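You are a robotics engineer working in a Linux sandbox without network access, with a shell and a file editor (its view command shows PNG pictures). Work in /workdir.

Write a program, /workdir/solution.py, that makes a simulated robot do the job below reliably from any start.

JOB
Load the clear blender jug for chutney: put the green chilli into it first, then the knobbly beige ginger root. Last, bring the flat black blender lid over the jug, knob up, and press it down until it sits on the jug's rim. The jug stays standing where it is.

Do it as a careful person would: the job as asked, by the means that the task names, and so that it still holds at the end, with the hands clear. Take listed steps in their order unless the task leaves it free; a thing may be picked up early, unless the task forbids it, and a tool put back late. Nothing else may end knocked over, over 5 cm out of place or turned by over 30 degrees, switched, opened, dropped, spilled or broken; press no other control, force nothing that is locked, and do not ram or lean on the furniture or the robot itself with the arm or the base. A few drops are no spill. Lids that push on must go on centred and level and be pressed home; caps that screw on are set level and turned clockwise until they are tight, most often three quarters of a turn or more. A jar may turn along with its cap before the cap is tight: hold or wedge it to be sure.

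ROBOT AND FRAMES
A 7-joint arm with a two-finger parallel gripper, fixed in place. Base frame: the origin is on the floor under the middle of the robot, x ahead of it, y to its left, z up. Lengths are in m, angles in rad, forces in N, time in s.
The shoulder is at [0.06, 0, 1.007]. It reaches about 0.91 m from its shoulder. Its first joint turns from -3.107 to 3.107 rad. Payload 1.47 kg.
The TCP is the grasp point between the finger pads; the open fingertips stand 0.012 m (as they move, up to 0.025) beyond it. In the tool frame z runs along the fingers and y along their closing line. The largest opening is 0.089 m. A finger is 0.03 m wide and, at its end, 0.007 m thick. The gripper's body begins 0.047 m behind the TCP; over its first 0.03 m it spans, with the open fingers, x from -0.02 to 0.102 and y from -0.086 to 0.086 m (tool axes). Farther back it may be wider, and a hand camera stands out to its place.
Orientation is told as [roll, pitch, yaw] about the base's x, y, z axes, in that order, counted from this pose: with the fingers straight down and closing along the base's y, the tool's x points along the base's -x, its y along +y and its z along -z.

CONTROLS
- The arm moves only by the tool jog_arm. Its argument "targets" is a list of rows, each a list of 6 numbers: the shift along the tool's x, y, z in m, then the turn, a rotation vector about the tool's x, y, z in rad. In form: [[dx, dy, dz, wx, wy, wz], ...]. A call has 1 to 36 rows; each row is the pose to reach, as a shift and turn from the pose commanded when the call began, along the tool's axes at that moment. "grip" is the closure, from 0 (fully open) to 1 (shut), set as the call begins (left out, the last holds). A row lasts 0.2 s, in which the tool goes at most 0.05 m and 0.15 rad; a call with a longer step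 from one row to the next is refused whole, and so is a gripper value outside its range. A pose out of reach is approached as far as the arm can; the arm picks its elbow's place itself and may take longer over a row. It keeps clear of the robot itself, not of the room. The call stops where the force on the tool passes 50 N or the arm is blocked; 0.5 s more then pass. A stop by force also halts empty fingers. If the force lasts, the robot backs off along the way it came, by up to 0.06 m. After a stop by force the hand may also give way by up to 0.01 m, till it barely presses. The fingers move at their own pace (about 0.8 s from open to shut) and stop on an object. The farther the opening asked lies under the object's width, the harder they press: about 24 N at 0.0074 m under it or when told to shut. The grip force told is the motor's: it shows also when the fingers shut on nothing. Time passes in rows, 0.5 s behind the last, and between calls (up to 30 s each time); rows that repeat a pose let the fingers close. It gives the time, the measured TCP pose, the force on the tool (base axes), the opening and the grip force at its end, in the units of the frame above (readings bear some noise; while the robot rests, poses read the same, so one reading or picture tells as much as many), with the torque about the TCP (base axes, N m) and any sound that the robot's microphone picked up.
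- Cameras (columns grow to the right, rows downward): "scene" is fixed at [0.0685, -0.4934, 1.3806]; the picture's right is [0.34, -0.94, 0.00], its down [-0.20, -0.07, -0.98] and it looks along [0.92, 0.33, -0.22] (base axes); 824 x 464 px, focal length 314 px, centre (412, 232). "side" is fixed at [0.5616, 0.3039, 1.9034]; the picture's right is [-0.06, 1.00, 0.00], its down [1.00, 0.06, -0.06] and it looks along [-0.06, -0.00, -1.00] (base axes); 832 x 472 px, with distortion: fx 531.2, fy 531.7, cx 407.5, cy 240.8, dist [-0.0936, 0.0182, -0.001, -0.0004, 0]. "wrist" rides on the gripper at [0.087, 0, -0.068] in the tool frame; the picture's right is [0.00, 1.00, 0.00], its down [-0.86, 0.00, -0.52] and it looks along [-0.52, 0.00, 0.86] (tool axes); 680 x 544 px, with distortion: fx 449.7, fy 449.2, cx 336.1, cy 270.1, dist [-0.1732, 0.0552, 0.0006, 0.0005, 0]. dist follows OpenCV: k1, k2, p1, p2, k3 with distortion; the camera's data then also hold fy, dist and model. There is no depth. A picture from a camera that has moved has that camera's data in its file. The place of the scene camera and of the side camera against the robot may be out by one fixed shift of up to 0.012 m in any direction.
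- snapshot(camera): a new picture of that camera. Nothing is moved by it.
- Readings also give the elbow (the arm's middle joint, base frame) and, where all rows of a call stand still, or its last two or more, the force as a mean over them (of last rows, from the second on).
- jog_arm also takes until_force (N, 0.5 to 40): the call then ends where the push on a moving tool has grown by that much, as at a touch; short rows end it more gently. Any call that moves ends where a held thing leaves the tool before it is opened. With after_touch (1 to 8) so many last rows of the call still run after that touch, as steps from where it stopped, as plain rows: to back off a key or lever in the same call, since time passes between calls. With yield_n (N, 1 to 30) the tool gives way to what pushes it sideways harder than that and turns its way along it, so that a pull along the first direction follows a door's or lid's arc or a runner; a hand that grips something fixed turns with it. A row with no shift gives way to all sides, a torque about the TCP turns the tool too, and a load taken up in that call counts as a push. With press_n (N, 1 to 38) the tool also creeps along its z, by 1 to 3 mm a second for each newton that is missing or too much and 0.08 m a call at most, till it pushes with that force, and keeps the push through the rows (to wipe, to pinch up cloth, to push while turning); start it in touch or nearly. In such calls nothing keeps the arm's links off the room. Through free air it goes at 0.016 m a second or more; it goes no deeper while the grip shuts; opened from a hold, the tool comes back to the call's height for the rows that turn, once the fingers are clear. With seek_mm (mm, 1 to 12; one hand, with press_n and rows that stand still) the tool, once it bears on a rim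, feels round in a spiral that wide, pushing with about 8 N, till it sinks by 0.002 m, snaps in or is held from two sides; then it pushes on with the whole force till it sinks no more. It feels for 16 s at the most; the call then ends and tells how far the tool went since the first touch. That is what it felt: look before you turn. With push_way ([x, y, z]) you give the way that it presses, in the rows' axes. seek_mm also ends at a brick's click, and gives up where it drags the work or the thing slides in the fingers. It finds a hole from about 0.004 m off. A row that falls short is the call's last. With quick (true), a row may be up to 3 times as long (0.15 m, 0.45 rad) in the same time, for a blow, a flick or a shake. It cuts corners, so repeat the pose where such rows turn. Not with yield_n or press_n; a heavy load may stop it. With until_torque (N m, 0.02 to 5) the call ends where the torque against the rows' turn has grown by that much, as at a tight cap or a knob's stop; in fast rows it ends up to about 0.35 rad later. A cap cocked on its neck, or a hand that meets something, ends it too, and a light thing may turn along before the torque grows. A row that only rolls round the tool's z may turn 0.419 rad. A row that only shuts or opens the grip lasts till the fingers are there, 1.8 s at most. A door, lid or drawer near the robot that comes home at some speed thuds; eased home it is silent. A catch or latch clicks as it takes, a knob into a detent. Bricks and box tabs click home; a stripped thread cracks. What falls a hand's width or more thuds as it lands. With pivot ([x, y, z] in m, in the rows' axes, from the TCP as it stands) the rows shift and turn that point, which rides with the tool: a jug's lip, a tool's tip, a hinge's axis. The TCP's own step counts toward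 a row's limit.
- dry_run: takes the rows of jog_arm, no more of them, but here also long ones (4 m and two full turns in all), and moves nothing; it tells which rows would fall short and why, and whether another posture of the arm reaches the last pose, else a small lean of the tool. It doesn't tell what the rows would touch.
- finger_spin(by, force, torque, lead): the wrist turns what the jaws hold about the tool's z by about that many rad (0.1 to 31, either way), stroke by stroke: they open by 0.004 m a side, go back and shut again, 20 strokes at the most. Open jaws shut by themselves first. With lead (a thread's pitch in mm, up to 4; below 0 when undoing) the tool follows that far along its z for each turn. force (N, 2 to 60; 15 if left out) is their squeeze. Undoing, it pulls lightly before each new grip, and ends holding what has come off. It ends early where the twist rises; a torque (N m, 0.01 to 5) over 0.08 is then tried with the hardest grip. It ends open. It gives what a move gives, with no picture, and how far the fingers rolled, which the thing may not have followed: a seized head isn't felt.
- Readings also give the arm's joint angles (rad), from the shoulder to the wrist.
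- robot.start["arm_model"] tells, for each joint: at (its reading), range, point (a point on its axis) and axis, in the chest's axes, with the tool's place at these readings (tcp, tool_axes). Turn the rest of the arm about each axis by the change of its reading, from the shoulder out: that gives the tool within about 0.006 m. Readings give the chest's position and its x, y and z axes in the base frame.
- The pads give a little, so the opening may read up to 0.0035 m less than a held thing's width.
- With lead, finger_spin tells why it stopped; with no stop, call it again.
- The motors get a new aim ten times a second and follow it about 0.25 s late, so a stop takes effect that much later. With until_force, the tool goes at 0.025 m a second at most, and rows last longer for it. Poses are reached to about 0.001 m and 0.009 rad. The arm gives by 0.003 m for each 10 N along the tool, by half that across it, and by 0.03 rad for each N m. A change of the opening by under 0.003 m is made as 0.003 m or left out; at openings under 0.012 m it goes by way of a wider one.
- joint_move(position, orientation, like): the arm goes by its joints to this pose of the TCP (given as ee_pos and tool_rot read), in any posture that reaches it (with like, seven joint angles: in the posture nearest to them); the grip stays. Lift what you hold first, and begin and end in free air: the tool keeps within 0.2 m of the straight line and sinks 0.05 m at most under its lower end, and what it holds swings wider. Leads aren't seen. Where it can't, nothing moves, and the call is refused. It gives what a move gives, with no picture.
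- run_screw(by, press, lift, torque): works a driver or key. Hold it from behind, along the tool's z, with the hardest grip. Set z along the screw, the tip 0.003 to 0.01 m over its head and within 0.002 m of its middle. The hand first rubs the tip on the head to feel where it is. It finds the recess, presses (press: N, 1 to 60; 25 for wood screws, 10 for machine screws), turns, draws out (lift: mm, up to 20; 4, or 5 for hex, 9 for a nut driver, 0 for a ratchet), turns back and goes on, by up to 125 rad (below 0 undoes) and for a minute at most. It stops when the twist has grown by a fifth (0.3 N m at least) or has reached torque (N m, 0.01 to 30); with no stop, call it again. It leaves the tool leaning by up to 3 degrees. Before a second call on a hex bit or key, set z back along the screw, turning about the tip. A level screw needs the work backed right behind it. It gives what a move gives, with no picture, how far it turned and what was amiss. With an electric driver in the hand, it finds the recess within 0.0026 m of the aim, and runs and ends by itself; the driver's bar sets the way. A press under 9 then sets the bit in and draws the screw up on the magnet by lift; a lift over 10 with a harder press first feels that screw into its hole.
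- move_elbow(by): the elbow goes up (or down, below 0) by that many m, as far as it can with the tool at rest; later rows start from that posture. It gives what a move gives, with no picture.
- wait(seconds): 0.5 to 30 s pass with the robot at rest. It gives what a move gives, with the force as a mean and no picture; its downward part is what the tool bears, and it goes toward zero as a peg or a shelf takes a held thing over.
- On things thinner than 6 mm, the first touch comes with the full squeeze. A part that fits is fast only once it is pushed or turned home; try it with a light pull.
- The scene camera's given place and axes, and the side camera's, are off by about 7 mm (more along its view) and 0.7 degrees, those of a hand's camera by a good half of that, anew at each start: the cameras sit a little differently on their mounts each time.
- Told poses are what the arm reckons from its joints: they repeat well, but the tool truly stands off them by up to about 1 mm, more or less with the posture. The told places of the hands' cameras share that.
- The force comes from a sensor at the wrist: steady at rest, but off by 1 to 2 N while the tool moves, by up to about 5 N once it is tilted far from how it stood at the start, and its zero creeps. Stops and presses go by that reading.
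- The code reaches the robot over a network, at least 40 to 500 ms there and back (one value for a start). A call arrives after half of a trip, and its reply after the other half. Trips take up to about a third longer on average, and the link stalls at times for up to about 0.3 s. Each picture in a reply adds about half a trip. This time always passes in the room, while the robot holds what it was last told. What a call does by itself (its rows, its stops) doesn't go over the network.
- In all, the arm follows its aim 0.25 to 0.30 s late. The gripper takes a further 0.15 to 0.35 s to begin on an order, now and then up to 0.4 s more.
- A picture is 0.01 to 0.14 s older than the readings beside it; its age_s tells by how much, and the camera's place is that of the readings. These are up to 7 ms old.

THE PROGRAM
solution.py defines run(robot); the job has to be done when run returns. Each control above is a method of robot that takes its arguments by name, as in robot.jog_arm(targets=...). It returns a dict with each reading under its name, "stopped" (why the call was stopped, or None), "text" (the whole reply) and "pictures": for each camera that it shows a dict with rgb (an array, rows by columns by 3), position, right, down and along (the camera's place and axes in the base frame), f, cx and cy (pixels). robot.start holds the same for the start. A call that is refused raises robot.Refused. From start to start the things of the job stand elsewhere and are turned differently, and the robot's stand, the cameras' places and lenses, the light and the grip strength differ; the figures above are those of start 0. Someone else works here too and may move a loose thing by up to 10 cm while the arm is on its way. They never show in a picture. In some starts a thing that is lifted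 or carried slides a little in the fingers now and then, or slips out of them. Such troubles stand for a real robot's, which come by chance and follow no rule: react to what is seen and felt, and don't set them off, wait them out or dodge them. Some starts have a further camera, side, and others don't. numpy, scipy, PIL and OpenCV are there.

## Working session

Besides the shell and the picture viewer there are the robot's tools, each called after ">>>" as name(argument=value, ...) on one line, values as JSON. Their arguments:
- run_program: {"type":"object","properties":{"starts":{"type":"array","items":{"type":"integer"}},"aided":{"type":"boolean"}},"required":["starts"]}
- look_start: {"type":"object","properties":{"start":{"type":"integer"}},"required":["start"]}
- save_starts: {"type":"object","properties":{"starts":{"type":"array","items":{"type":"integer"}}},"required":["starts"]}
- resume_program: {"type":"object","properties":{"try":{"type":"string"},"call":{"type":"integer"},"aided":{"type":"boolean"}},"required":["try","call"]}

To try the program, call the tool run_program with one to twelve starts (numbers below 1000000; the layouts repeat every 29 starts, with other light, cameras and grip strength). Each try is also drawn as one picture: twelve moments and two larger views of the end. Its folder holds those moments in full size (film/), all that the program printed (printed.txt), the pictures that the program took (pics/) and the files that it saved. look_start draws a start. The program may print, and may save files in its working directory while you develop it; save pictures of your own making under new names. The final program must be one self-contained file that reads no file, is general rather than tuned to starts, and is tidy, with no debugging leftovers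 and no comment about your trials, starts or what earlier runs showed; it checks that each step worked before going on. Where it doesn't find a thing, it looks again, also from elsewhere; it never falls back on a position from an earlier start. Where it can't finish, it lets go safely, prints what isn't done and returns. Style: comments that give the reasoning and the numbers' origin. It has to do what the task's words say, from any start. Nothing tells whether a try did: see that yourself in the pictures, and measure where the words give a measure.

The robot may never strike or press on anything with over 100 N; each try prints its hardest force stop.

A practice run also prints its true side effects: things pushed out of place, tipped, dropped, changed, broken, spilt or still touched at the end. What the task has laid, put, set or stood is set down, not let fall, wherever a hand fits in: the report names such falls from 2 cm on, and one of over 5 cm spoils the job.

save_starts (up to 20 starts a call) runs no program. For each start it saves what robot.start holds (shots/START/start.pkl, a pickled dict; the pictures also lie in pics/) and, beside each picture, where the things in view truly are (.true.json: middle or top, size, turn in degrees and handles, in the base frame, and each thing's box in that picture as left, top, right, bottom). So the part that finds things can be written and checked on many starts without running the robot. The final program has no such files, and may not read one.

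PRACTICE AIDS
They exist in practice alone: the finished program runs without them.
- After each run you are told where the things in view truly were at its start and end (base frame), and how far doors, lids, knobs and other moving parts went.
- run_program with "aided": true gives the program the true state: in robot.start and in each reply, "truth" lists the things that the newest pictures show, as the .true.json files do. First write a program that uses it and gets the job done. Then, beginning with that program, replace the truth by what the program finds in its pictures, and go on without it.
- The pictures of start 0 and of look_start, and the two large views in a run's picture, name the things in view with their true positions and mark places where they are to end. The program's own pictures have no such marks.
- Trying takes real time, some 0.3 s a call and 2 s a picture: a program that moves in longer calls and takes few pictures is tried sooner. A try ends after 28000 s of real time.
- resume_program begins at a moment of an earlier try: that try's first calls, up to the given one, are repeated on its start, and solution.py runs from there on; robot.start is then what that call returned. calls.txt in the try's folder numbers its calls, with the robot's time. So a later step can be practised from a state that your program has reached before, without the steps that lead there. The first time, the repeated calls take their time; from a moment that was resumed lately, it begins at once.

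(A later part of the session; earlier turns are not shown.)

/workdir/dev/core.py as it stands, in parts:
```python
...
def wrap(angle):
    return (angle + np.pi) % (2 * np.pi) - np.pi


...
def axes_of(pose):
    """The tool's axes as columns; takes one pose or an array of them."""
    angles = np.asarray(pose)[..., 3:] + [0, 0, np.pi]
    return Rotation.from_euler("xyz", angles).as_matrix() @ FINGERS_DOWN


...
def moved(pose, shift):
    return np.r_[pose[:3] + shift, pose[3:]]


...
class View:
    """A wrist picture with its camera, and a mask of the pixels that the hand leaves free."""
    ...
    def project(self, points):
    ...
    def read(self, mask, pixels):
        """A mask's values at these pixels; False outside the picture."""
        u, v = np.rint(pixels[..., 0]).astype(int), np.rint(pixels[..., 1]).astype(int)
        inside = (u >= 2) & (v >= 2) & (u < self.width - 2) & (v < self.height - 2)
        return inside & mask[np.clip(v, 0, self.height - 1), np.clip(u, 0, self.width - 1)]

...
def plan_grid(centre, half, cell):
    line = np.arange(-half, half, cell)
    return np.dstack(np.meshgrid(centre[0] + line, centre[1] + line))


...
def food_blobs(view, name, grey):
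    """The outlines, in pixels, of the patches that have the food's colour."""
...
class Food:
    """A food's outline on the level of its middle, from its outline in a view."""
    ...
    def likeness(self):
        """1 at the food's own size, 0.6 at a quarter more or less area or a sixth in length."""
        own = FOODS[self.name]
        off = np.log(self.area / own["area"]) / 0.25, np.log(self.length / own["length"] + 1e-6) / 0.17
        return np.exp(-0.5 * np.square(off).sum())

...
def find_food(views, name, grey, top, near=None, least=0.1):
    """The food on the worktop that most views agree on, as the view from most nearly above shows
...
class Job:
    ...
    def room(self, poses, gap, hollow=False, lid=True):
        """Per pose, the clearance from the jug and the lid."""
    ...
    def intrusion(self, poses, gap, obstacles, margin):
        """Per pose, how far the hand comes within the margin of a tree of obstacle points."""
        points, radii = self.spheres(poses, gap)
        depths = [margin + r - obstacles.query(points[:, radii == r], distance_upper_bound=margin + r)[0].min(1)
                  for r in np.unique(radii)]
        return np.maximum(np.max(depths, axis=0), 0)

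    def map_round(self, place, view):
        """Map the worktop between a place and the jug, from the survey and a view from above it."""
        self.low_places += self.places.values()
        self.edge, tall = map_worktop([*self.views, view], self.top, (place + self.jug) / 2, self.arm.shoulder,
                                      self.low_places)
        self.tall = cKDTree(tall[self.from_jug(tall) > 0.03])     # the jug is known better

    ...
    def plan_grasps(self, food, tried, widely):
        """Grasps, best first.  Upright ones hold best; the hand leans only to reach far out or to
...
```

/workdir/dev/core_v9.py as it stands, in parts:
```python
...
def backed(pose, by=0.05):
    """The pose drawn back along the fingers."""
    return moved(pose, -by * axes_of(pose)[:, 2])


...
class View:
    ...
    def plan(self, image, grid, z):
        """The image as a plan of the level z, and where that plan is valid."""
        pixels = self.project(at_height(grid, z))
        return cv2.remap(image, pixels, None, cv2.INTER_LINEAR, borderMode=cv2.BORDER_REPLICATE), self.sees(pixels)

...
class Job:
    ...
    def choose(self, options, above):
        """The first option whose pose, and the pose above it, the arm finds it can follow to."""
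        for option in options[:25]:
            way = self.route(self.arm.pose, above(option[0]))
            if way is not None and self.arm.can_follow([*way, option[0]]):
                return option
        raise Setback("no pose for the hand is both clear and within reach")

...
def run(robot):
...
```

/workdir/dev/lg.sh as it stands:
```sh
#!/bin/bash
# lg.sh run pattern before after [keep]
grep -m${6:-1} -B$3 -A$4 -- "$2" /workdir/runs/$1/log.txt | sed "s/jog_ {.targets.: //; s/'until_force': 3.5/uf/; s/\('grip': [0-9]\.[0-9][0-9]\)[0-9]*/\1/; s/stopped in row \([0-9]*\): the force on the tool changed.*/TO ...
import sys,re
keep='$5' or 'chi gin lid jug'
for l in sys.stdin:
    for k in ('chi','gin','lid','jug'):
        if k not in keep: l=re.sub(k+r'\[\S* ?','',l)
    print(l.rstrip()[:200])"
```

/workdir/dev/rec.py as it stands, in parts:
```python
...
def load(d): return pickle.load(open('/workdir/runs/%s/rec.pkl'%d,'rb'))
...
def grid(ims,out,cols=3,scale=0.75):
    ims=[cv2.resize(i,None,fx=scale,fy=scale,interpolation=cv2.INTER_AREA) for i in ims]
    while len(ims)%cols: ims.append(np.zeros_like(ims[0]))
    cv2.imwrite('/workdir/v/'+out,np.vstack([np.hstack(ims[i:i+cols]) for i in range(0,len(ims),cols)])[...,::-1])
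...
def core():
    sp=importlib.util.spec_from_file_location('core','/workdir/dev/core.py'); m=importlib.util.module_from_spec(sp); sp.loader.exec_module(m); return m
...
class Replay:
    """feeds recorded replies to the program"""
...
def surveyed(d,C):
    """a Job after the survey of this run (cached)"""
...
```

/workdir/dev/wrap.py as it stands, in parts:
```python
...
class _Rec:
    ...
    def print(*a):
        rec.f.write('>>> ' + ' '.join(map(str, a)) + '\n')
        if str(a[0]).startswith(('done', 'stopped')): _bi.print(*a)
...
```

```bash
cd /workdir && dev/lg.sh 040_start107 "isn't where" 8 60 gin | cut -c1-170; python - <<'E'
import json,glob,numpy as np,sys
sys.path.insert(0,'dev')
from scipy.spatial.transform import Rotation
print(open('runs/039_start107/pics/074_wrist.json').read()[:900])
E
```

```text
>>> the chilli is in the jug
41 6} 76.9 [0.3805,0.4109,1.101] [-0.004,0.487,-2.236] F[-0.5,0.1,0.3] gap 0.0884 q[0.8,-0.2,0.1,2.1,0.0,0.8,-0.0]
42 snap   gin[0.407,0.441,0.814]/72.0/0
43 dry_ {'targets': 7} every row is in reach
44 1,'grip': 0.01} 80.5 [0.3809,0.4106,1.101] [-0.004,0.487,-2.238] F[-0.1,0.1,0.3] gap 0.0884 q[0.8,-0.2,0.1,2.1,0.0,0.8,-0.0]
45 14} 83.9 [0.4067,0.4456,0.8712] [-0.002,-0.007,-1.74] F[-0.1,-0.2,0.2] gap 0.0884 q[0.8,0.4,0.1,1.8,-0.1,1.0,-0.5]
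46 2} 84.9 [0.4076,0.4467,0.8726] [0.0,0.0,-1.744] F[-0.1,-0.1,0.1] gap 0.0884 q[0.8,0.4,0.1,1.8,-0.0,1.0,-0.5]
47 snap   gin[0.364,0.486,0.814]/86.0/0
>>> the ginger isn't where it was
48 wait {'seconds': 1.0} 86.7 [0.4076,0.4468,0.8725] [0.0,0.0,-1.744] F[0.0,-0.2,-0.1] gap 0.0884 q[0.8,0.4,0.1,1.8,-0.0,1.0,-0.5]
49 14} 90.3 [0.3794,0.4105,1.1014] [0.0,0.487,-2.236] F[-0.2,0.0,0.2] gap 0.0884 q[0.8,-0.2,0.1,2.1,0.0,0.8,-0.0]
50 1,'grip': 0.0} 91.1 [0.3794,0.4106,1.1012] [0.0,0.487,-2.234] F[-0.1,0.1,0.2] gap 0.0884 q[0.8,-0.2,0.1,2.1,0.0,0.8,-0.0]
51 snap   gin[0.364,0.486,0.814]/86.0/0
52 3} 92.7 [0.3401,0.4527,1.1006] [0.003,0.483,-2.126] F[0.1,-0.3,0.0] gap 0.0884 q[0.8,-0.2,0.2,2.0,0.0,0.8,-0.0]
53 snap   gin[0.364,0.486,0.814]/86.0/0
54 dry_ {'targets': 4} every row is in reach
55 1,'grip': 0.01} 101.4 [0.3401,0.4526,1.1009] [0.002,0.483,-2.126] F[-0.1,0.2,0.3] gap 0.0884 q[0.8,-0.2,0.2,2.0,0.1,0.8,-0.0]
56 8} 103.6 [0.3637,0.4735,0.8726] [-0.002,0.302,-1.508] F[-0.2,0.0,0.1] gap 0.0884 q[0.9,0.3,0.1,2.1,0.3,0.6,-0.9]
57 snap   gin[0.364,0.486,0.814]/86.0/0
58 17,uf} 107.8 [0.3626,0.4881,0.8271] [-0.002,0.302,-1.508] F[-0.1,-0.4,0.3] gap 0.0884 q[0.9,0.4,0.1,2.0,0.3,0.5,-0.9]
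59 snap   gin[0.364,0.486,0.814]/86.0/0
60 1,'grip': 1.0} 109.9 [0.3633,0.4882,0.8264] [-0.002,0.302,-1.508] F[-0.3,-0.2,0.1] gap 0.0661 q[0.9,0.4,0.1,2.0,0.3,0.5,-0.9]
61 3} 111.2 [0.3635,0.4729,0.8743] [0.002,0.295,-1.516] F[-0.2,-0.4,-0.7] gap 0.0661 q[0.9,0.3,0.1,2.1,0.3,0.6,-0.9]
62 dry_ {'targets': 8} every row is in reach
63 dry_ {'targets': 11} every row is in reach
64 21} 116.7 [0.4787,0.3782,1.0647] [-0.002,0.099,-2.536] F[0.2,-0.9,-0.1] gap 0.0036 q[1.0,0.2,-0.3,1.5,0.1,1.3,0.1] stopped in row 18: the held thing left the tool; the
>>> a move was stopped: stopped in row 18: the held thing left the tool; the commanded pose is now the measured one
65 wait {'seconds': 1.0} 118.3 [0.4785,0.3784,1.0645] [0.0,0.097,-2.534] F[-0.3,-0.4,-0.1] gap 0.0 q[1.0,0.2,-0.3,1.5,0.1,1.3,0.1]
66 1,'grip': 0.01} 120.1 [0.4785,0.3784,1.0645] [0.0,0.097,-2.534] F[0.1,-0.1,-0.1] gap 0.0877 q[1.0,0.2,-0.3,1.5,0.1,1.3,0.1]
67 5} 121.7 [0.4991,0.3009,1.1404] [0.002,0.485,-2.538] F[-0.3,-0.3,0.1] gap 0.0877 q[1.0,-0.2,-0.4,1.9,-0.1,0.9,0.1]
68 1,'grip': 0.0} 122.5 [0.4991,0.3012,1.1405] [0.003,0.485,-2.538] F[-0.3,0.1,0.2] gap 0.0877 q[1.0,-0.2,-0.4,1.9,-0.1,0.9,0.1]
69 snap   gin[0.393,0.463,0.814]/-7.0/0
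70 2} 123.8 [0.4985,0.3004,1.1613] [-0.007,0.486,-2.55] F[-0.2,-0.3,-0.1] gap 0.0877 q[1.0,-0.2,-0.3,1.9,-0.1,1.0,0.1]
71 snap   gin[0.393,0.463,0.814]/-7.0/0
72 4} 125.3 [0.3916,0.3479,1.155] [0.0,0.653,-2.538] F[-0.1,-0.1,0.6] gap 0.0877 q[1.0,-0.4,-0.1,2.2,-0.3,0.8,0.4]
73 snap   gin[0.393,0.463,0.814]/-7.0/0
74 6} 127.3 [0.5047,0.1832,1.1548] [0.0,0.659,-2.534] F[-0.4,0.0,0.1] gap 0.0877 q[1.0,-0.5,-0.5,2.2,-0.2,0.8,-0.1]
75 join  129.1 [0.5042,0.1841,1.1543] [0.002,0.656,-2.54] F[-0.2,-0.3,0.1] gap 0.0877 q[0.1,-0.4,0.2,2.2,0.4,0.8,-0.5]
76 snap   gin[0.393,0.463,0.814]/-7.0/0
77 7} 131.7 [0.4384,0.3918,1.106] [0.0,0.405,-2.407] F[-0.3,0.1,0.1] gap 0.0877 q[0.2,-0.1,0.6,1.9,0.0,0.9,0.0]
78 join  133.1 [0.4388,0.3929,1.1051] [-0.003,0.398,-2.407] F[0.0,-0.2,0.2] gap 0.0877 q[0.7,-0.1,0.1,1.9,-0.0,1.0,0.1]
79 snap   gin[0.393,0.463,0.814]/-7.0/0
80 4} 134.9 [0.3693,0.4257,1.1013] [0.005,0.485,-2.195] F[-0.3,-0.2,0.3] gap 0.0877 q[0.7,-0.2,0.2,2.1,0.1,0.8,-0.0]
81 snap   gin[0.393,0.463,0.814]/-7.0/0
82 dry_ {'targets': 6} every row is in reach
83 1,'grip': 0.01} 146.1 [0.3697,0.4255,1.1011] [0.005,0.485,-2.197] F[0.0,-0.2,0.0] gap 0.0877 q[0.7,-0.2,0.2,2.1,0.1,0.8,-0.0]
84 13} 149.3 [0.3955,0.464,0.872] [0.0,-0.001,-3.117] F[-0.1,-0.4,0.1] gap 0.0877 q[0.8,0.4,0.2,1.7,-0.1,1.0,1.0]
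85 snap   gin[0.393,0.463,0.814]/-7.0/0
86 17,uf} 153.5 [0.3962,0.4633,0.8225] [0.0,-0.001,-3.115] F[-0.2,-0.5,-0.1] gap 0.0877 q[0.8,0.5,0.2,1.8,-0.1,0.9,1.0]
87 snap   gin[0.393,0.463,0.814]/-7.0/0
88 1,'grip': 1.0} 155.6 [0.3962,0.4632,0.8225] [0.0,-0.003,-3.115] F[-0.4,-0.3,0.2] gap 0.0655 q[0.8,0.5,0.2,1.8,-0.1,0.9,1.0]
89 3} 156.8 [0.3963,0.4638,0.8726] [0.0,0.003,-3.116] F[-0.3,-0.3,-0.7] gap 0.0655 q[0.8,0.4,0.2,1.7,-0.1,1.0,1.0]
90 dry_ {'targets': 7} every row is in reach
91 14} 161.2 [0.5395,0.3231,1.0581] [0.0,0.346,-2.538] F[-0.3,-0.2,-0.5] gap 0.0655 q[0.5,0.1,0.1,1.8,-0.0,0.9,-0.0]
92 snap   gin[0.539,0.322,1.05]/27.0/20
93 12,uf} 164.4 [0.5402,0.3223,1.0104] [0.0,0.346,-2.54] F[-0.2,-0.4,-0.5] gap 0.0655 q[0.5,0.1,0.1,1.9,-0.0,0.8,-0.0]
94 1,'grip': 0.08} 165.9 [0.5401,0.3223,1.0106] [0.0,0.346,-2.54] F[-0.2,-0.1,0.1] gap 0.0815 q[0.5,0.1,0.1,1.9,-0.0,0.8,-0.0]  thud
95 3} 167.1 [0.5393,0.3216,1.0585] [0.0,0.349,-2.539] F[-0.2,-0.4,0.1] gap 0.0815 q[0.5,0.1,0.1,1.8,-0.0,0.9,-0.0]
96 1,'grip': 0.0} 168.3 [0.5393,0.3216,1.0586] [0.0,0.349,-2.539] F[-0.3,-0.1,0.1] gap 0.0884 q[0.5,0.1,0.1,1.8,-0.0,0.9,-0.0]
97 4} 169.7 [0.4985,0.301,1.1414] [-0.002,0.484,-2.54] F[-0.4,-0.1,0.4] gap 0.0884 q[0.5,-0.2,0.1,1.9,0.0,0.9,-0.0]
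98 snap   gin[0.55,0.314,0.851]/59.0/46
>>> the ginger is in the jug
99 10} 172.7 [0.6294,-0.0252,1.1007] [-0.002,0.488,3.096] F[-0.1,0.0,0.1] gap 0.0884 q[0.1,-0.1,-0.2,1.9,-0.0,0.8,0.0]
100 snap   gin[0.55,0.314,0.851]/59.0/46
101 dry_ {'targets': 4} every row is in reach
102 1,'grip': 0.23} 176.0 [0.6294,-0.0251,1.1006] [-0.002,0.487,3.098] F[-0.1,-0.1,0.2] gap 0.0677 q[0.1,-0.1,-0.2,1.9,-0.0,0.8,0.0]
103 7} 178.0 [0.6749,-0.0272,0.9014] [0.002,0.096,3.094] F[-0.2,-0.2,0.1] gap 0.0677 q[0.1,0.5,-0.2,1.6,0.1,1.0,-0.1]
104 snap   gin[0.55,0.314,0.851]/59.0/46
105 2} 179.2 [0.6755,-0.0263,0.8695] [0.001,0.101,3.095] F[0.0,-0.5,0.0] gap 0.0677 q[0.1,0.5,-0.2,1.7,0.1,0.9,-0.1]
{"position": [0.3719, 0.5077, 0.9144], "right": [0.4482, 0.8939, 0.0046], "down": [0.5974, -0.3034, 0.7424], "along": [0.665, -0.3301, -0.67], "f": 449.7, "cx": 336.1, "cy": 270.1, "fy": 449.2, "dist": [-0.1732, 0.0552, 0.0006, 0.0005, 0], "model": "radial", "age_s": 0.053}
```

```bash
cd /workdir && python - <<'E'
from PIL import Image, ImageDraw
ns=['134','137','167','173','175','207','213','217','223','227','232','234','263','267','274','279','283','288','294','299','305','311','313','334']
ims=[Image.open(f'runs/039_start107/pics/{n}_wrist.png').resize((320,256)) for n in ns]
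o=Image.new('RGB',(6*320,4*256))
for i,m in enumerate(ims):
    ImageDraw.Draw(m).text((4,4),ns[i],fill=(255,255,0)); o.paste(m,((i%6)*320,(i//6)*256))
o.save('v/s107.png')
E
```

```text
(no output)
```

View /workdir/v/s107.png

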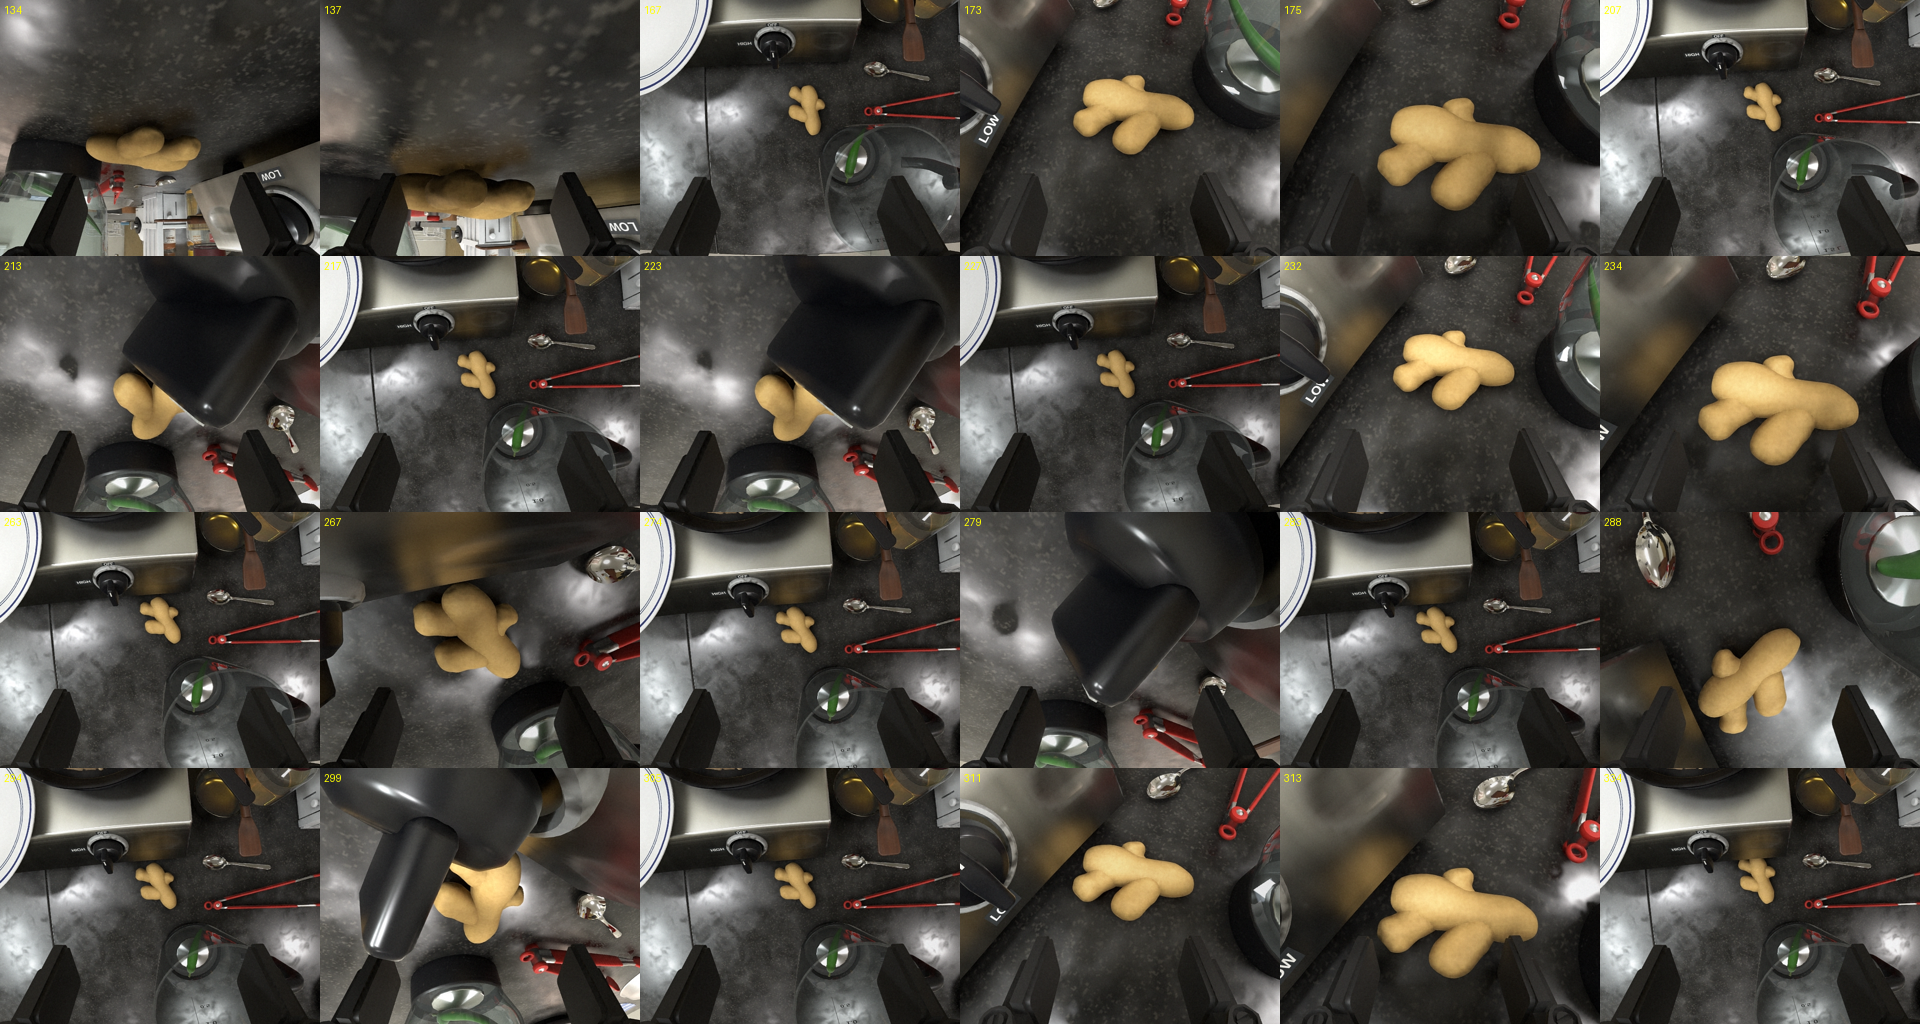

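```bash
cd /workdir && sed -n 44,112p runs/039_start107/calls.txt | awk '{printf "%s:%s:%s ", $1,$2,substr($4,1,4)}'; echo; cat > dev/pics.py <<'E'
"""rebuild a Job from the pictures of an unlogged run"""
import json,glob,os,pickle,numpy as np
from PIL import Image
from rec import *
from scipy.spatial.transform import Rotation
def picview(C,d,n,mount,gap=0.089):
    j=json.load(open('/workdir/runs/%s/pics/%03d_wrist.json'%(d,n))); j['rgb']=np.array(Image.open('/workdir/runs/%s/pics/%03d_wrist.png'%(d,n)).convert('RGB'))
    cam=np.column_stack([j['right'],j['down'],j['along']])
    s,c=np.sin(C.CAMERA_TILT),np.cos(C.CAMERA_TILT)
    intool=np.column_stack([[0,1,0],[-c,0,-s],[-s,0,c]])
    tool=Rotation.from_matrix(cam@intool.T).as_matrix()
    r,l,y=Rotation.from_matrix(tool@C.FINGERS_DOWN).as_euler('xyz')
    p=np.array(j['position'])-tool@C.CAMERA
    b=np.arctan2(p[1],p[0]-0.06)
    return C.View(j,np.r_[p,r,l,b+C.wrap(y-np.pi-b)],gap,mount)
class Fake:
    Refused=Refused
    def dry_run(s,**k): return {}
def picjob(C,d,same):
    r,job=surveyed(same,C); job.arm.robot=Fake(); job.low_places=list(job.places.values()); return job
E
cd dev && cat > t16.py <<'E'
from pics import *
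C=core(); d='039_start107'; job=picjob(C,d,'040_start107')
print(job.jug,job.handle,job.top)
for n in (74,93,113,134,173,213,232,267,279,288,299,311): print(n,np.round(picview(C,d,n,job.mount).pose,3))
job.places.pop('chilli')
import time
for n in (68,167,207,263):
    v=picview(C,d,n,job.mount); f=C.find_food([v],'ginger',job.grey,job.top); job.places['ginger']=f.middle; job.map_round(f.middle,v)
    t=time.time(); g=job.plan_grasps(f,[],True)
    print(n,np.round(f.middle,3),np.linalg.norm((f.middle-job.jug)[:2]).round(3),len(g),time.time()-t)
    for x in g[:4]: print('  ',np.round(x.pose,3),np.round(x[1:],3),job.intrusion(x.pose,x.gap,job.tall,0.01).round(4),job.room(x.pose,x.gap).round(4))
    if n==68:
        import matplotlib; matplotlib.use('Agg')
E
python t16.py
```

```text
44:84.0:snap 45:87.1:dry_ 46:87.9:jog_ 47:91.3:jog_ 48:91.4:snap 49:93.1:wait 50:96.7:jog_ 51:97.5:jog_ 52:97.5:snap 53:99.3:jog_ 54:99.4:snap 55:105.8:dry_ 56:106.7:jog_ 57:112.5:jog_ 58:112.6:snap 59:116.7:jog_ 60:116.8:snap 61:118.3:jog_ 62:119.3:jog_ 63:120.1:jog_ 64:121.2:jog_ 65:122.4:jog_ 66:123.6:jog_ 67:125.2:wait 68:131.5:jog_ 69:132.3:jog_ 70:132.4:snap 71:138.9:dry_ 72:139.7:jog_ 73:143.9:jog_ 74:144.0:snap 75:148.1:jog_ 76:148.2:snap 77:149.7:jog_ 78:150.9:jog_ 79:151.7:jog_ 80:152.9:jog_ 81:154.3:jog_ 82:155.5:jog_ 83:157.1:wait 84:161.9:jog_ 85:162.7:jog_ 86:162.7:snap 87:168.9:dry_ 88:169.7:jog_ 89:175.3:jog_ 90:176.3:jog_ 91:176.3:snap 92:180.4:jog_ 93:180.5:snap 94:182.0:jog_ 95:183.3:jog_ 96:184.6:jog_ 97:185.4:jog_ 98:186.6:jog_ 99:188.0:jog_ 100:189.2:jog_ 101:190.8:wait 102:196.3:jog_ 103:197.7:jog_ 104:197.8:snap 105:204.4:dry_ 106:205.6:jog_ 107:212.6:jog_ 108:213.6:jog_ 109:213.7:snap 110:217.8:jog_ 111:217.8:snap 112:219.1:jog_ 
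[0.53628806 0.32674908 0.8016791 ] 5.515240436302081 0.8016790961732722
74 [ 0.464  0.462  0.874  0.005 -0.293  2.675]
93 [ 0.463  0.452  0.874  0.003  0.299 -0.26 ]
113 [ 0.465  0.473  0.869 -0.001  0.601 -0.438]
134 [ 0.469  0.481  0.871  0.009 -0.597  2.742]
173 [ 0.482  0.487  0.859  0.001  0.903 -0.429]
213 [ 0.562  0.46   0.879  0.099 -0.153  1.545]
232 [ 0.498  0.479  0.859 -0.002  0.896 -0.254]
267 [0.571 0.456 0.879 0.197 0.001 0.661]
279 [ 0.579  0.465  0.879  0.096 -0.153  1.667]
288 [ 5.830e-01  4.480e-01  8.750e-01  1.000e-03  3.010e-01 -1.076e+00]
299 [ 0.573  0.46   0.881  0.197 -0.151  1.363]
311 [ 0.512  0.475  0.859 -0.008  0.898 -0.135]
68 [0.502 0.432 0.815] 0.111 1893 3.7761480808258057
   [ 0.478  0.452  0.824  0.    -0.15   2.777] [0.087 0.067 0.03  0.   ] [0.] [0.0346]
   [ 0.476  0.453  0.826  0.    -0.3    2.777] [0.087 0.067 0.03  0.   ] [0.] [0.0451]
   [ 0.471  0.449  0.826  0.    -0.15   2.918] [0.081 0.061 0.033 0.   ] [0.] [0.0325]
   [ 0.469  0.449  0.827  0.     0.3   -0.223] [0.081 0.061 0.033 0.   ] [0.] [0.0231]Traceback (most recent call last):
  File "/workdir/dev/t16.py", line 13, in <module>
    import matplotlib; matplotlib.use('Agg')
    ^^^^^^^^^^^^^^^^^
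ModuleNotFoundError: No module named 'matplotlib'
```

```bash
cd /workdir/dev && nproc && cat t15.py && ls ../runs | tr '\n' ' ' | cut -c1-2500
```

```text
2
import sys,types
from rec import *
def same(a,b):
    if isinstance(a,dict): return a.keys()==b.keys() and all(same(a[k],b[k]) for k in a)
    if isinstance(a,str): return a==b
    return np.shape(a)==np.shape(b) and np.allclose(a,b,atol=1e-6)
class Strict(Replay):
    def __getattr__(s,name):
        def call(**kw):
            n,k,rep=s.log[s.n]; s.n+=1
            if n!=name or not same(k,kw): raise Stop('differs at %d %s %s'%(s.n,n,name))
            if isinstance(rep,str): raise Refused(rep)
            return rep
        return call
for d in sys.argv[1:]:
    r=load(d); m=types.ModuleType('m'); exec(compile(open('/workdir/dev/core.py').read(),'core','exec'),m.__dict__); out=[]; m.print=lambda *a:out.append(a)
    rb=Strict(r)
    try: m.run(rb); print(d,rb.n,len(r['log']),out[-1])
    except Stop as e: print(d,e)
003_start0 004_start5 005_start5 006_start1 006_start13 006_start15 006_start3 007_start29 007_start31 007_start33 007_start34 007_start35 007_start36 007_start37 007_start38 007_start39 007_start40 007_start41 007_start43 009_start2 010_start5 011_start0 011_start1 011_start13 011_start15 011_start2 011_start28 011_start3 011_start7 012_start3 013_start3 014_start3 015_start3 016_start0 016_start13 016_start15 016_start28 016_start3 016_start7 017_start11 017_start17 017_start20 017_start22 017_start27 017_start3 018_start10 018_start12 018_start18 018_start19 018_start23 018_start24 019_start17 019_start19 019_start24 019_start26 019_start3 019_start9 020_start1 020_start2 020_start4 020_start5 021_start1 021_start2 021_start4 021_start5 022_start1 022_start2 022_start4 023_start14 023_start16 023_start6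 023_start8 024_start1 024_start2 024_start4 024_start5 024_start6 024_start8 025_start14 025_start16 025_start21 025_start25 026_start14 026_start16 026_start21 026_start25 027_start14 027_start16 027_start21 028_start14 028_start16 028_start21 028_start25 029_start16 030_start16 031_start21 032_start14 032_start16 032_start21 033_start21 033_start25 033_start8 034_start14 034_start16 034_start20 034_start8 035_start58 035_start59 035_start60 035_start61 035_start62 035_start63 036_start64 036_start65 036_start66 036_start67 036_start68 036_start69 036_start70 036_start71 037_start72 037_start73 037_start74 037_start75 037_start76 037_start77 037_start78 037_start79 038_start80 038_start81 038_start82 038_start83 038_start84 038_start85 038_start86 039_start100 039_start101 039_start102 039_start103 039_start104 039_start105 039_start106 039_start107 039_start108 039_start109 040_start107 x008_start2 
```

```bash
cd /workdir/dev && cat > t17.py <<'E'
"""replay runs with core_v9; dump each food situation and the grasp chosen"""
import sys,types,os
from rec import *
os.makedirs('/workdir/cases',exist_ok=True)
class Done(BaseException): pass
for d in sys.argv[1:]:
    r=load(d); m=types.ModuleType('m'); exec(compile(open('/workdir/dev/core_v9.py').read(),'core','exec'),m.__dict__)
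    out=[]; m.print=lambda *a:out.append(str(a[0])[:38])
    rb=Replay(r); plan,choose=m.Job.plan_grasps,m.Job.choose; cur={}
    def pg(self,food,tried,widely):
        cur['food']=food
        st={k:v for k,v in self.__dict__.items() if k not in('robot','arm','views')}
        pickle.dump(dict(run=d,n=rb.n,state=st,name=food.name,pixels=food.pixels,z=food.middle[2]),open('/workdir/cases/%s_%d.pkl'%(d,rb.n),'wb'))
        return plan(self,food,tried,widely)
    def ch(self,options,above):
        g=choose(self,options,above)
        if isinstance(g,m.Grasp):
            f=cur['food']; cr=max(self.intrusion(p,g.gap,self.tall,0.01)[0] for p in (g.pose,m.backed(g.pose)))
            out.append('\n%s %d %s dj %.3f dt %.3f roll %.1f lean %.2f off %.3f crowd %.4f inway %.4f room %.3f'%(d,rb.n,f.name,np.linalg.norm((f.middle-self.jug)[:2]),self.tall.query(np.r_[f.middle[:2],self.top+0.05])[0],g.pose[3],g.pose[4],g.off_middle,cr,g.in_way,self.room(g.pose,g.gap)[0]))
        return g
    def cj(self): raise Done
    m.Job.plan_grasps,m.Job.choose,m.Job.close_jug=pg,ch,cj
    try: m.run(rb)
    except Done: pass
    print(' | '.join(out),flush=True)
E
export OMP_NUM_THREADS=1 OPENBLAS_NUM_THREADS=1
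(python t17.py $(ls ../runs | grep -E '^03[56]_') > ../v/a.txt 2>&1 &) ; python t17.py $(ls ../runs | grep -E '^(03[78]|040)_') > ../v/b.txt 2>&1; sleep 5; cat ../v/a.txt ../v/b.txt | grep . | sed 's/the //g; s/ is in jug//; s/_start/_/' | cut -c1-150
```

```text
035_58 21 chilli dj 0.223 dt 0.113 roll 0.0 lean 0.15 off 0.000 crowd 0.0000 inway 0.0000 room 0.014 | chilli | 
035_58 42 ginger dj 0.197 dt 0.170 roll 0.0 lean 0.00 off 0.000 crowd 0.0000 inway 0.0000 room 0.074 | ginger isn't where it was | 
035_58 51 ginger dj 0.158 dt 0.126 roll 0.0 lean 0.00 off 0.001 crowd 0.0000 inway 0.0000 room 0.035 | a move was stopped: stopped in row 16: | 
035_58 68 ginger dj 0.188 dt 0.165 roll 0.0 lean 0.00 off 0.000 crowd 0.0000 inway 0.0000 room 0.066 | a move was stopped: stopped in row 3:  | 
035_58 81 ginger dj 0.180 dt 0.175 roll 0.0 lean 0.30 off 0.001 crowd 0.0000 inway 0.0000 room 0.060 | ginger
035_59 21 chilli dj 0.162 dt 0.169 roll 0.0 lean 0.00 off 0.000 crowd 0.0000 inway 0.0000 room 0.043 | chilli | 
035_59 43 ginger dj 0.424 dt 0.284 roll 0.0 lean 0.00 off 0.000 crowd 0.0000 inway 0.0000 room 0.292 | a move was stopped: stopped in row 3:  | 
035_59 56 ginger dj 0.421 dt 0.281 roll 0.0 lean 0.00 off 0.001 crowd 0.0000 inway 0.0000 room 0.254 | a move was stopped: stopped in row 3:  | 
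035_59 69 ginger dj 0.413 dt 0.268 roll 0.0 lean 0.30 off 0.001 crowd 0.0000 inway 0.0000 room 0.227 | ginger
035_60 21 chilli dj 0.209 dt 0.165 roll 0.0 lean 0.00 off 0.000 crowd 0.0000 inway 0.0000 room 0.047 | chilli | 
035_60 43 ginger dj 0.261 dt 0.233 roll 0.0 lean 0.00 off 0.001 crowd 0.0000 inway 0.0000 room 0.141 | ginger isn't where it was | 
035_60 54 ginger dj 0.224 dt 0.258 roll 0.0 lean 0.00 off 0.001 crowd 0.0000 inway 0.0000 room 0.072 | ginger
035_61 21 chilli dj 0.181 dt 0.126 roll 0.0 lean 0.00 off 0.000 crowd 0.0000 inway 0.0000 room 0.041 | chilli | 
035_61 44 ginger dj 0.255 dt 0.099 roll 0.0 lean 0.15 off 0.001 crowd 0.0000 inway 0.0000 room 0.072 | ginger isn't where it was | 
035_61 55 ginger dj 0.324 dt 0.122 roll 0.0 lean 0.00 off 0.000 crowd 0.0000 inway 0.0000 room 0.135 | ginger
035_62 20 chilli dj 0.175 dt 0.224 roll 0.0 lean 0.00 off 0.000 crowd 0.0000 inway 0.0000 room 0.046 | chilli | 
035_62 42 ginger dj 0.258 dt 0.249 roll 0.0 lean 0.00 off 0.000 crowd 0.0000 inway 0.0000 room 0.140 | ginger
035_63 20 chilli dj 0.218 dt 0.292 roll 0.0 lean 0.00 off 0.000 crowd 0.0000 inway 0.0000 room 0.088 | chilli | 
035_63 42 ginger dj 0.177 dt 0.208 roll 0.0 lean 0.00 off 0.001 crowd 0.0000 inway 0.0000 room 0.035 | ginger
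036_64 20 chilli dj 0.167 dt 0.222 roll 0.0 lean 0.00 off 0.000 crowd 0.0000 inway 0.0000 room 0.043 | chilli | 
036_64 43 ginger dj 0.172 dt 0.148 roll 0.0 lean 0.00 off 0.000 crowd 0.0000 inway 0.0000 room 0.050 | ginger
036_65 20 chilli dj 0.148 dt 0.205 roll 0.0 lean 0.15 off 0.000 crowd 0.0000 inway 0.0000 room 0.022 | chilli | 
036_65 42 ginger dj 0.366 dt 0.084 roll 0.0 lean -0.15 off 0.000 crowd 0.0000 inway 0.0000 room 0.225 | ginger
036_66 20 chilli dj 0.179 dt 0.222 roll 0.0 lean 0.00 off 0.000 crowd 0.0000 inway 0.0000 room 0.058 | chilli | 
036_66 44 ginger dj 0.322 dt 0.230 roll 0.0 lean 0.00 off 0.001 crowd 0.0000 inway 0.0000 room 0.199 | ginger
036_67 21 chilli dj 0.198 dt 0.164 roll 0.0 lean 0.00 off 0.000 crowd 0.0000 inway 0.0000 room 0.063 | chilli | 
036_67 47 ginger dj 0.279 dt 0.234 roll 0.0 lean 0.00 off 0.001 crowd 0.0000 inway 0.0000 room 0.104 | ginger
036_68 20 chilli dj 0.195 dt 0.211 roll 0.0 lean 0.00 off 0.000 crowd 0.0000 inway 0.0000 room 0.066 | chilli | 
036_68 43 ginger dj 0.191 dt 0.248 roll 0.0 lean 0.00 off 0.001 crowd 0.0000 inway 0.0000 room 0.025 | ginger
036_69 20 chilli dj 0.132 dt 0.215 roll 0.0 lean -0.15 off 0.001 crowd 0.0000 inway 0.0000 room 0.030 | chilli | 
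036_69 42 ginger dj 0.301 dt 0.235 roll 0.0 lean 0.00 off 0.000 crowd 0.0000 inway 0.0000 room 0.123 | ginger
036_70 20 chilli dj 0.218 dt 0.278 roll 0.0 lean 0.00 off 0.000 crowd 0.0000 inway 0.0000 room 0.097 | chilli | 
036_70 46 ginger dj 0.391 dt 0.132 roll 0.0 lean 0.15 off 0.001 crowd 0.0000 inway 0.0000 room 0.206 | a move was stopped: stopped in row 3:  | 
036_70 59 ginger dj 0.393 dt 0.143 roll 0.0 lean 0.00 off 0.000 crowd 0.0000 inway 0.0000 room 0.232 | ginger
036_71 21 chilli dj 0.213 dt 0.118 roll -0.1 lean 0.00 off 0.000 crowd 0.0000 inway 0.0000 room 0.033 | chilli | 
036_71 43 ginger dj 0.415 dt 0.167 roll 0.0 lean 0.00 off 0.001 crowd 0.0000 inway 0.0000 room 0.253 | ginger
037_72 21 chilli dj 0.225 dt 0.227 roll 0.0 lean 0.00 off 0.000 crowd 0.0000 inway 0.0000 room 0.087 | chilli | 
037_72 45 ginger dj 0.321 dt 0.252 roll 0.0 lean 0.00 off 0.001 crowd 0.0000 inway 0.0000 room 0.164 | ginger
037_73 21 chilli dj 0.102 dt 0.144 roll 0.0 lean 0.60 off 0.028 crowd 0.0000 inway 0.0000 room 0.016 | chilli has to be taken anew, by a  | 
037_73 39 chilli dj 0.151 dt 0.181 roll 0.0 lean -0.15 off 0.000 crowd 0.0000 inway 0.0000 room 0.026 | chilli | 
037_73 64 ginger dj 0.289 dt 0.169 roll 0.0 lean 0.00 off 0.001 crowd 0.0000 inway 0.0000 room 0.162 | ginger
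037_74 20 chilli dj 0.157 dt 0.209 roll 0.0 lean 0.00 off 0.000 crowd 0.0000 inway 0.0000 room 0.028 | a move was stopped: stopped in row 1:  | 
037_74 34 chilli dj 0.143 dt 0.202 roll 0.0 lean 0.00 off 0.001 crowd 0.0000 inway 0.0000 room 0.024 | chilli | 
037_74 58 ginger dj 0.317 dt 0.235 roll 0.0 lean 0.00 off 0.001 crowd 0.0000 inway 0.0000 room 0.191 | a move was stopped: stopped in row 14: | 
037_74 75 ginger dj 0.247 dt 0.196 roll 0.0 lean 0.00 off 0.000 crowd 0.0000 inway 0.0000 room 0.098 | ginger
037_75 21 chilli dj 0.179 dt 0.150 roll 0.0 lean 0.00 off 0.000 crowd 0.0000 inway 0.0000 room 0.050 | chilli | 
037_75 42 ginger dj 0.158 dt 0.168 roll 0.0 lean 0.00 off 0.001 crowd 0.0000 inway 0.0000 room 0.034 | a move was stopped: stopped in row 23: | 
037_75 58 ginger dj 0.205 dt 0.170 roll 0.0 lean 0.00 off 0.001 crowd 0.0000 inway 0.0000 room 0.058 | ginger
037_76 20 chilli dj 0.203 dt 0.249 roll 0.0 lean 0.00 off 0.000 crowd 0.0000 inway 0.0000 room 0.030 | chilli | 
037_76 44 ginger dj 0.180 dt 0.165 roll 0.0 lean 0.00 off 0.001 crowd 0.0000 inway 0.0000 room 0.036 | ginger
037_77 20 chilli dj 0.206 dt 0.177 roll 0.0 lean 0.00 off 0.000 crowd 0.0000 inway 0.0000 room 0.062 | chilli | 
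037_77 43 ginger dj 0.179 dt 0.278 roll 0.0 lean 0.00 off 0.001 crowd 0.0000 inway 0.0000 room 0.033 | ginger
037_78 20 chilli dj 0.193 dt 0.195 roll 0.0 lean 0.00 off 0.000 crowd 0.0000 inway 0.0000 room 0.065 | chilli | 
037_78 43 ginger dj 0.175 dt 0.157 roll 0.0 lean 0.00 off 0.001 crowd 0.0000 inway 0.0000 room 0.048 | ginger
037_79 20 chilli dj 0.166 dt 0.239 roll 0.0 lean 0.00 off 0.000 crowd 0.0000 inway 0.0000 room 0.041 | chilli | 
037_79 46 ginger dj 0.199 dt 0.156 roll 0.0 lean 0.00 off 0.001 crowd 0.0000 inway 0.0000 room 0.024 | ginger
038_80 20 chilli dj 0.130 dt 0.172 roll 0.0 lean 0.30 off 0.008 crowd 0.0000 inway 0.0000 room 0.022 | chilli | 
038_80 42 ginger dj 0.241 dt 0.267 roll 0.0 lean 0.00 off 0.001 crowd 0.0000 inway 0.0000 room 0.066 | ginger
038_81 21 chilli dj 0.231 dt 0.191 roll 0.0 lean 0.00 off 0.000 crowd 0.0000 inway 0.0000 room 0.104 | chilli | 
038_81 45 ginger dj 0.234 dt 0.251 roll 0.0 lean 0.00 off 0.001 crowd 0.0000 inway 0.0000 room 0.108 | ginger isn't where it was | 
038_81 55 ginger dj 0.158 dt 0.181 roll 0.0 lean 0.00 off 0.006 crowd 0.0000 inway 0.0000 room 0.027 | ginger
038_82 20 chilli dj 0.190 dt 0.254 roll 0.0 lean 0.00 off 0.000 crowd 0.0000 inway 0.0000 room 0.065 | chilli | 
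038_82 43 ginger dj 0.311 dt 0.102 roll 0.0 lean 0.45 off 0.001 crowd 0.0012 inway 0.0000 room 0.058 | ginger
038_83 20 chilli dj 0.143 dt 0.195 roll 0.0 lean 0.00 off 0.000 crowd 0.0000 inway 0.0000 room 0.023 | chilli | 
038_83 43 ginger dj 0.281 dt 0.074 roll 0.0 lean -0.15 off 0.001 crowd 0.0000 inway 0.0000 room 0.127 | ginger
038_84 20 chilli dj 0.149 dt 0.215 roll 0.0 lean 0.00 off 0.000 crowd 0.0000 inway 0.0000 room 0.028 | chilli | 
038_84 42 ginger dj 0.352 dt 0.168 roll 0.0 lean 0.00 off 0.001 crowd 0.0000 inway 0.0000 room 0.199 | ginger
038_85 20 chilli dj 0.183 dt 0.187 roll 0.0 lean 0.00 off 0.000 crowd 0.0000 inway 0.0000 room 0.030 | chilli | 
038_85 44 ginger dj 0.143 dt 0.178 roll 0.0 lean 0.15 off 0.001 crowd 0.0000 inway 0.0000 room 0.032 | ginger
038_86 21 chilli dj 0.227 dt 0.151 roll -0.2 lean 0.00 off 0.016 crowd 0.0000 inway 0.0000 room 0.030 | fingers didn't come down on both s | 
038_86 31 chilli dj 0.227 dt 0.151 roll -0.2 lean 0.00 off 0.016 crowd 0.0000 inway 0.0000 room 0.030 | fingers didn't come down on both s | 
038_86 41 chilli dj 0.227 dt 0.151 roll -0.1 lean 0.30 off 0.016 crowd 0.0000 inway 0.0055 room 0.017 | fingers didn't come down on both s | 
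038_86 55 chilli dj 0.227 dt 0.151 roll -0.2 lean -0.30 off 0.040 crowd 0.0000 inway 0.0000 room 0.038 | chilli | 
038_86 76 ginger dj 0.272 dt 0.153 roll 0.0 lean 0.00 off 0.001 crowd 0.0000 inway 0.0000 room 0.143 | ginger isn't where it was | 
038_86 86 ginger dj 0.296 dt 0.208 roll 0.0 lean 0.00 off 0.001 crowd 0.0000 inway 0.0000 room 0.132 | ginger
040_107 20 chilli dj 0.193 dt 0.194 roll 0.0 lean 0.00 off 0.000 crowd 0.0000 inway 0.0000 room 0.065 | chilli | 
040_107 43 ginger dj 0.176 dt 0.158 roll 0.0 lean 0.00 off 0.001 crowd 0.0000 inway 0.0000 room 0.049 | ginger isn't where it was | 
040_107 54 ginger dj 0.239 dt 0.141 roll 0.0 lean 0.30 off 0.001 crowd 0.0000 inway 0.0000 room 0.082 | a move was stopped: stopped in row 18: | 
040_107 82 ginger dj 0.196 dt 0.154 roll 0.0 lean 0.00 off 0.001 crowd 0.0000 inway 0.0000 room 0.064 | ginger
```

```bash
cd /workdir/dev && cat > t16.py <<'E'
from pics import *
C=core(); d='039_start107'; job=picjob(C,d,'040_start107')
job.places.pop('chilli')
ims=[]
for n,g in ((68,74),(167,173),(207,213),(263,267),(274,279),(294,299)):
    v=picview(C,d,n,job.mount); f=C.find_food([v],'ginger',job.grey,job.top); job.places['ginger']=f.middle; job.map_round(f.middle,v)
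    p=picview(C,d,g,job.mount).pose; low=C.moved(p,0.05*C.axes_of(p)[:,2])
    print(n,np.round(f.middle,3),np.linalg.norm((f.middle-job.jug)[:2]).round(3),job.intrusion([p,low],0.085,job.tall,0.01).round(4))
    grid_=C.plan_grid(np.array([0.5,0.45]),0.25,0.001)
    im=v.plan(v.rgb,grid_,job.top+0.01)[0].copy()
    for q in job.tall.data[np.argsort(job.tall.data[:,2])]:
        u=((q[:2]-grid_[0,0])/0.001).astype(int); h=(q[2]-job.top-0.05)/0.12
        cv2.circle(im,(int(u[0]),int(u[1])),1,(int(255*h),int(255*(1-h)),255-int(255*abs(2*h-1))),-1)
    u=((np.array([0.574,0.54])-grid_[0,0])/0.001).astype(int); cv2.circle(im,(int(u[0]),int(u[1])),5,(255,255,0),2)
    ims.append(im[::-1].copy())
grid(ims[:3],'m.png',3,1.0)
E
python t16.py
```

```text
68 [0.502 0.432 0.815] 0.111 [0. 0.]
167 [0.547 0.446 0.815] 0.12 [0.0005 0.0013]
207 [0.569 0.45  0.815] 0.128 [0.024  0.0294]
263 [0.587 0.456 0.815] 0.139 [0.0279 0.0258]
274 [0.587 0.456 0.815] 0.138 [0.0244 0.0304]
294 [0.587 0.456 0.815] 0.139 [0.0256 0.0345]
```

View /workdir/v/m.png

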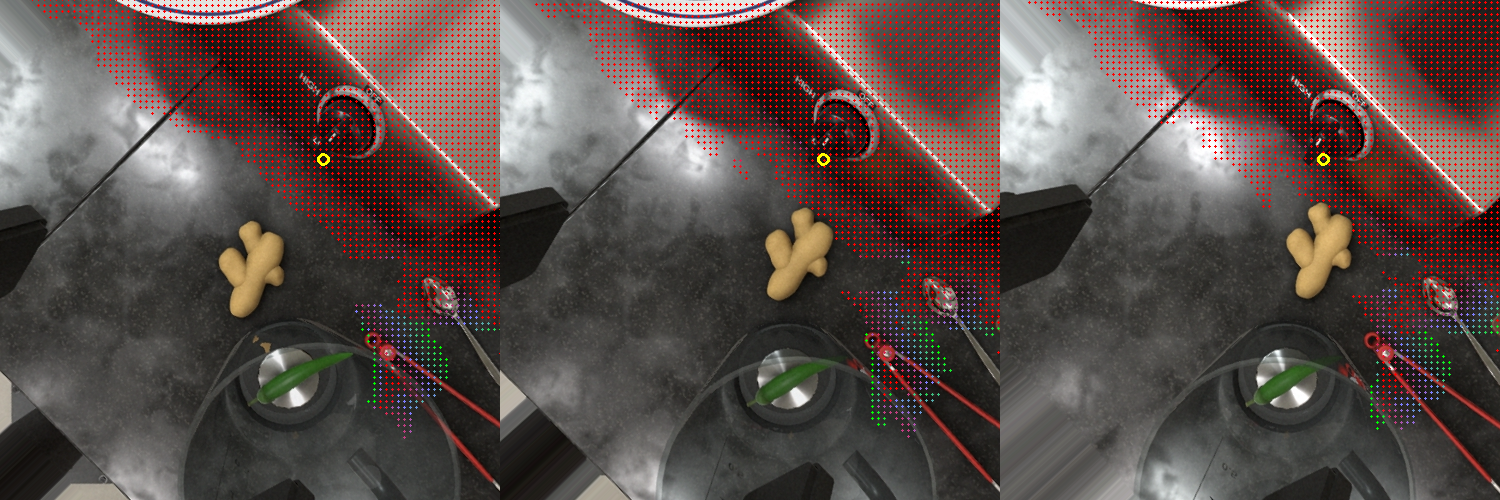

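```bash
cd /workdir/dev && cat > t18.py <<'E'
from pics import *
C=core(); d='039_start107'; job=picjob(C,d,'040_start107')
ims=[]
for n in (305,334,336,338,344,362,364,366,385):
    v=picview(C,d,n,job.mount); im=v.rgb.copy()
    for b in C.food_blobs(v,'ginger',job.grey):
        f=C.Food('ginger',v,b,job.top+0.013); print(n,np.round(f.middle,3),round(f.area*1e4,1),round(f.length,3),round(f.likeness(),3),f.whole)
        cv2.polylines(im,[b.astype(np.int32)],True,(0,255,255),1)
    u=v.project(np.array([0.595,0.459,0.815])).astype(int); u=np.clip(u,[120,120],[560,424]); ims.append(im[u[1]-120:u[1]+120,u[0]-120:u[0]+120].copy())
grid(ims,'m.png',5,1.3)
E
python t18.py
```

```text
305 [0.587 0.456 0.815] 37.1 0.096 0.988 True
334 [0.614 0.479 0.815] 61.0 0.137 0.024 True
336 [0.613 0.479 0.815] 59.9 0.133 0.038 True
336 [0.679 0.716 0.815] 85.0 0.235 0.0 False
338 [0.602 0.469 0.815] 44.1 0.117 0.458 True
338 [0.708 0.68  0.815] 78.7 0.225 0.0 False
344 [0.614 0.482 0.815] 63.2 0.157 0.002 False
362 [0.609 0.474 0.815] 44.1 0.122 0.355 True
362 [0.861 0.418 0.815] 37.2 0.088 0.847 False
364 [0.61  0.478 0.815] 53.5 0.131 0.09 True
364 [0.851 0.417 0.815] 22.8 0.079 0.053 False
366 [0.609 0.478 0.815] 59.3 0.131 0.046 True
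366 [0.857 0.423 0.815] 22.4 0.096 0.094 False
385 [0.58  0.469 0.815] 13.0 0.092 0.0 False
```

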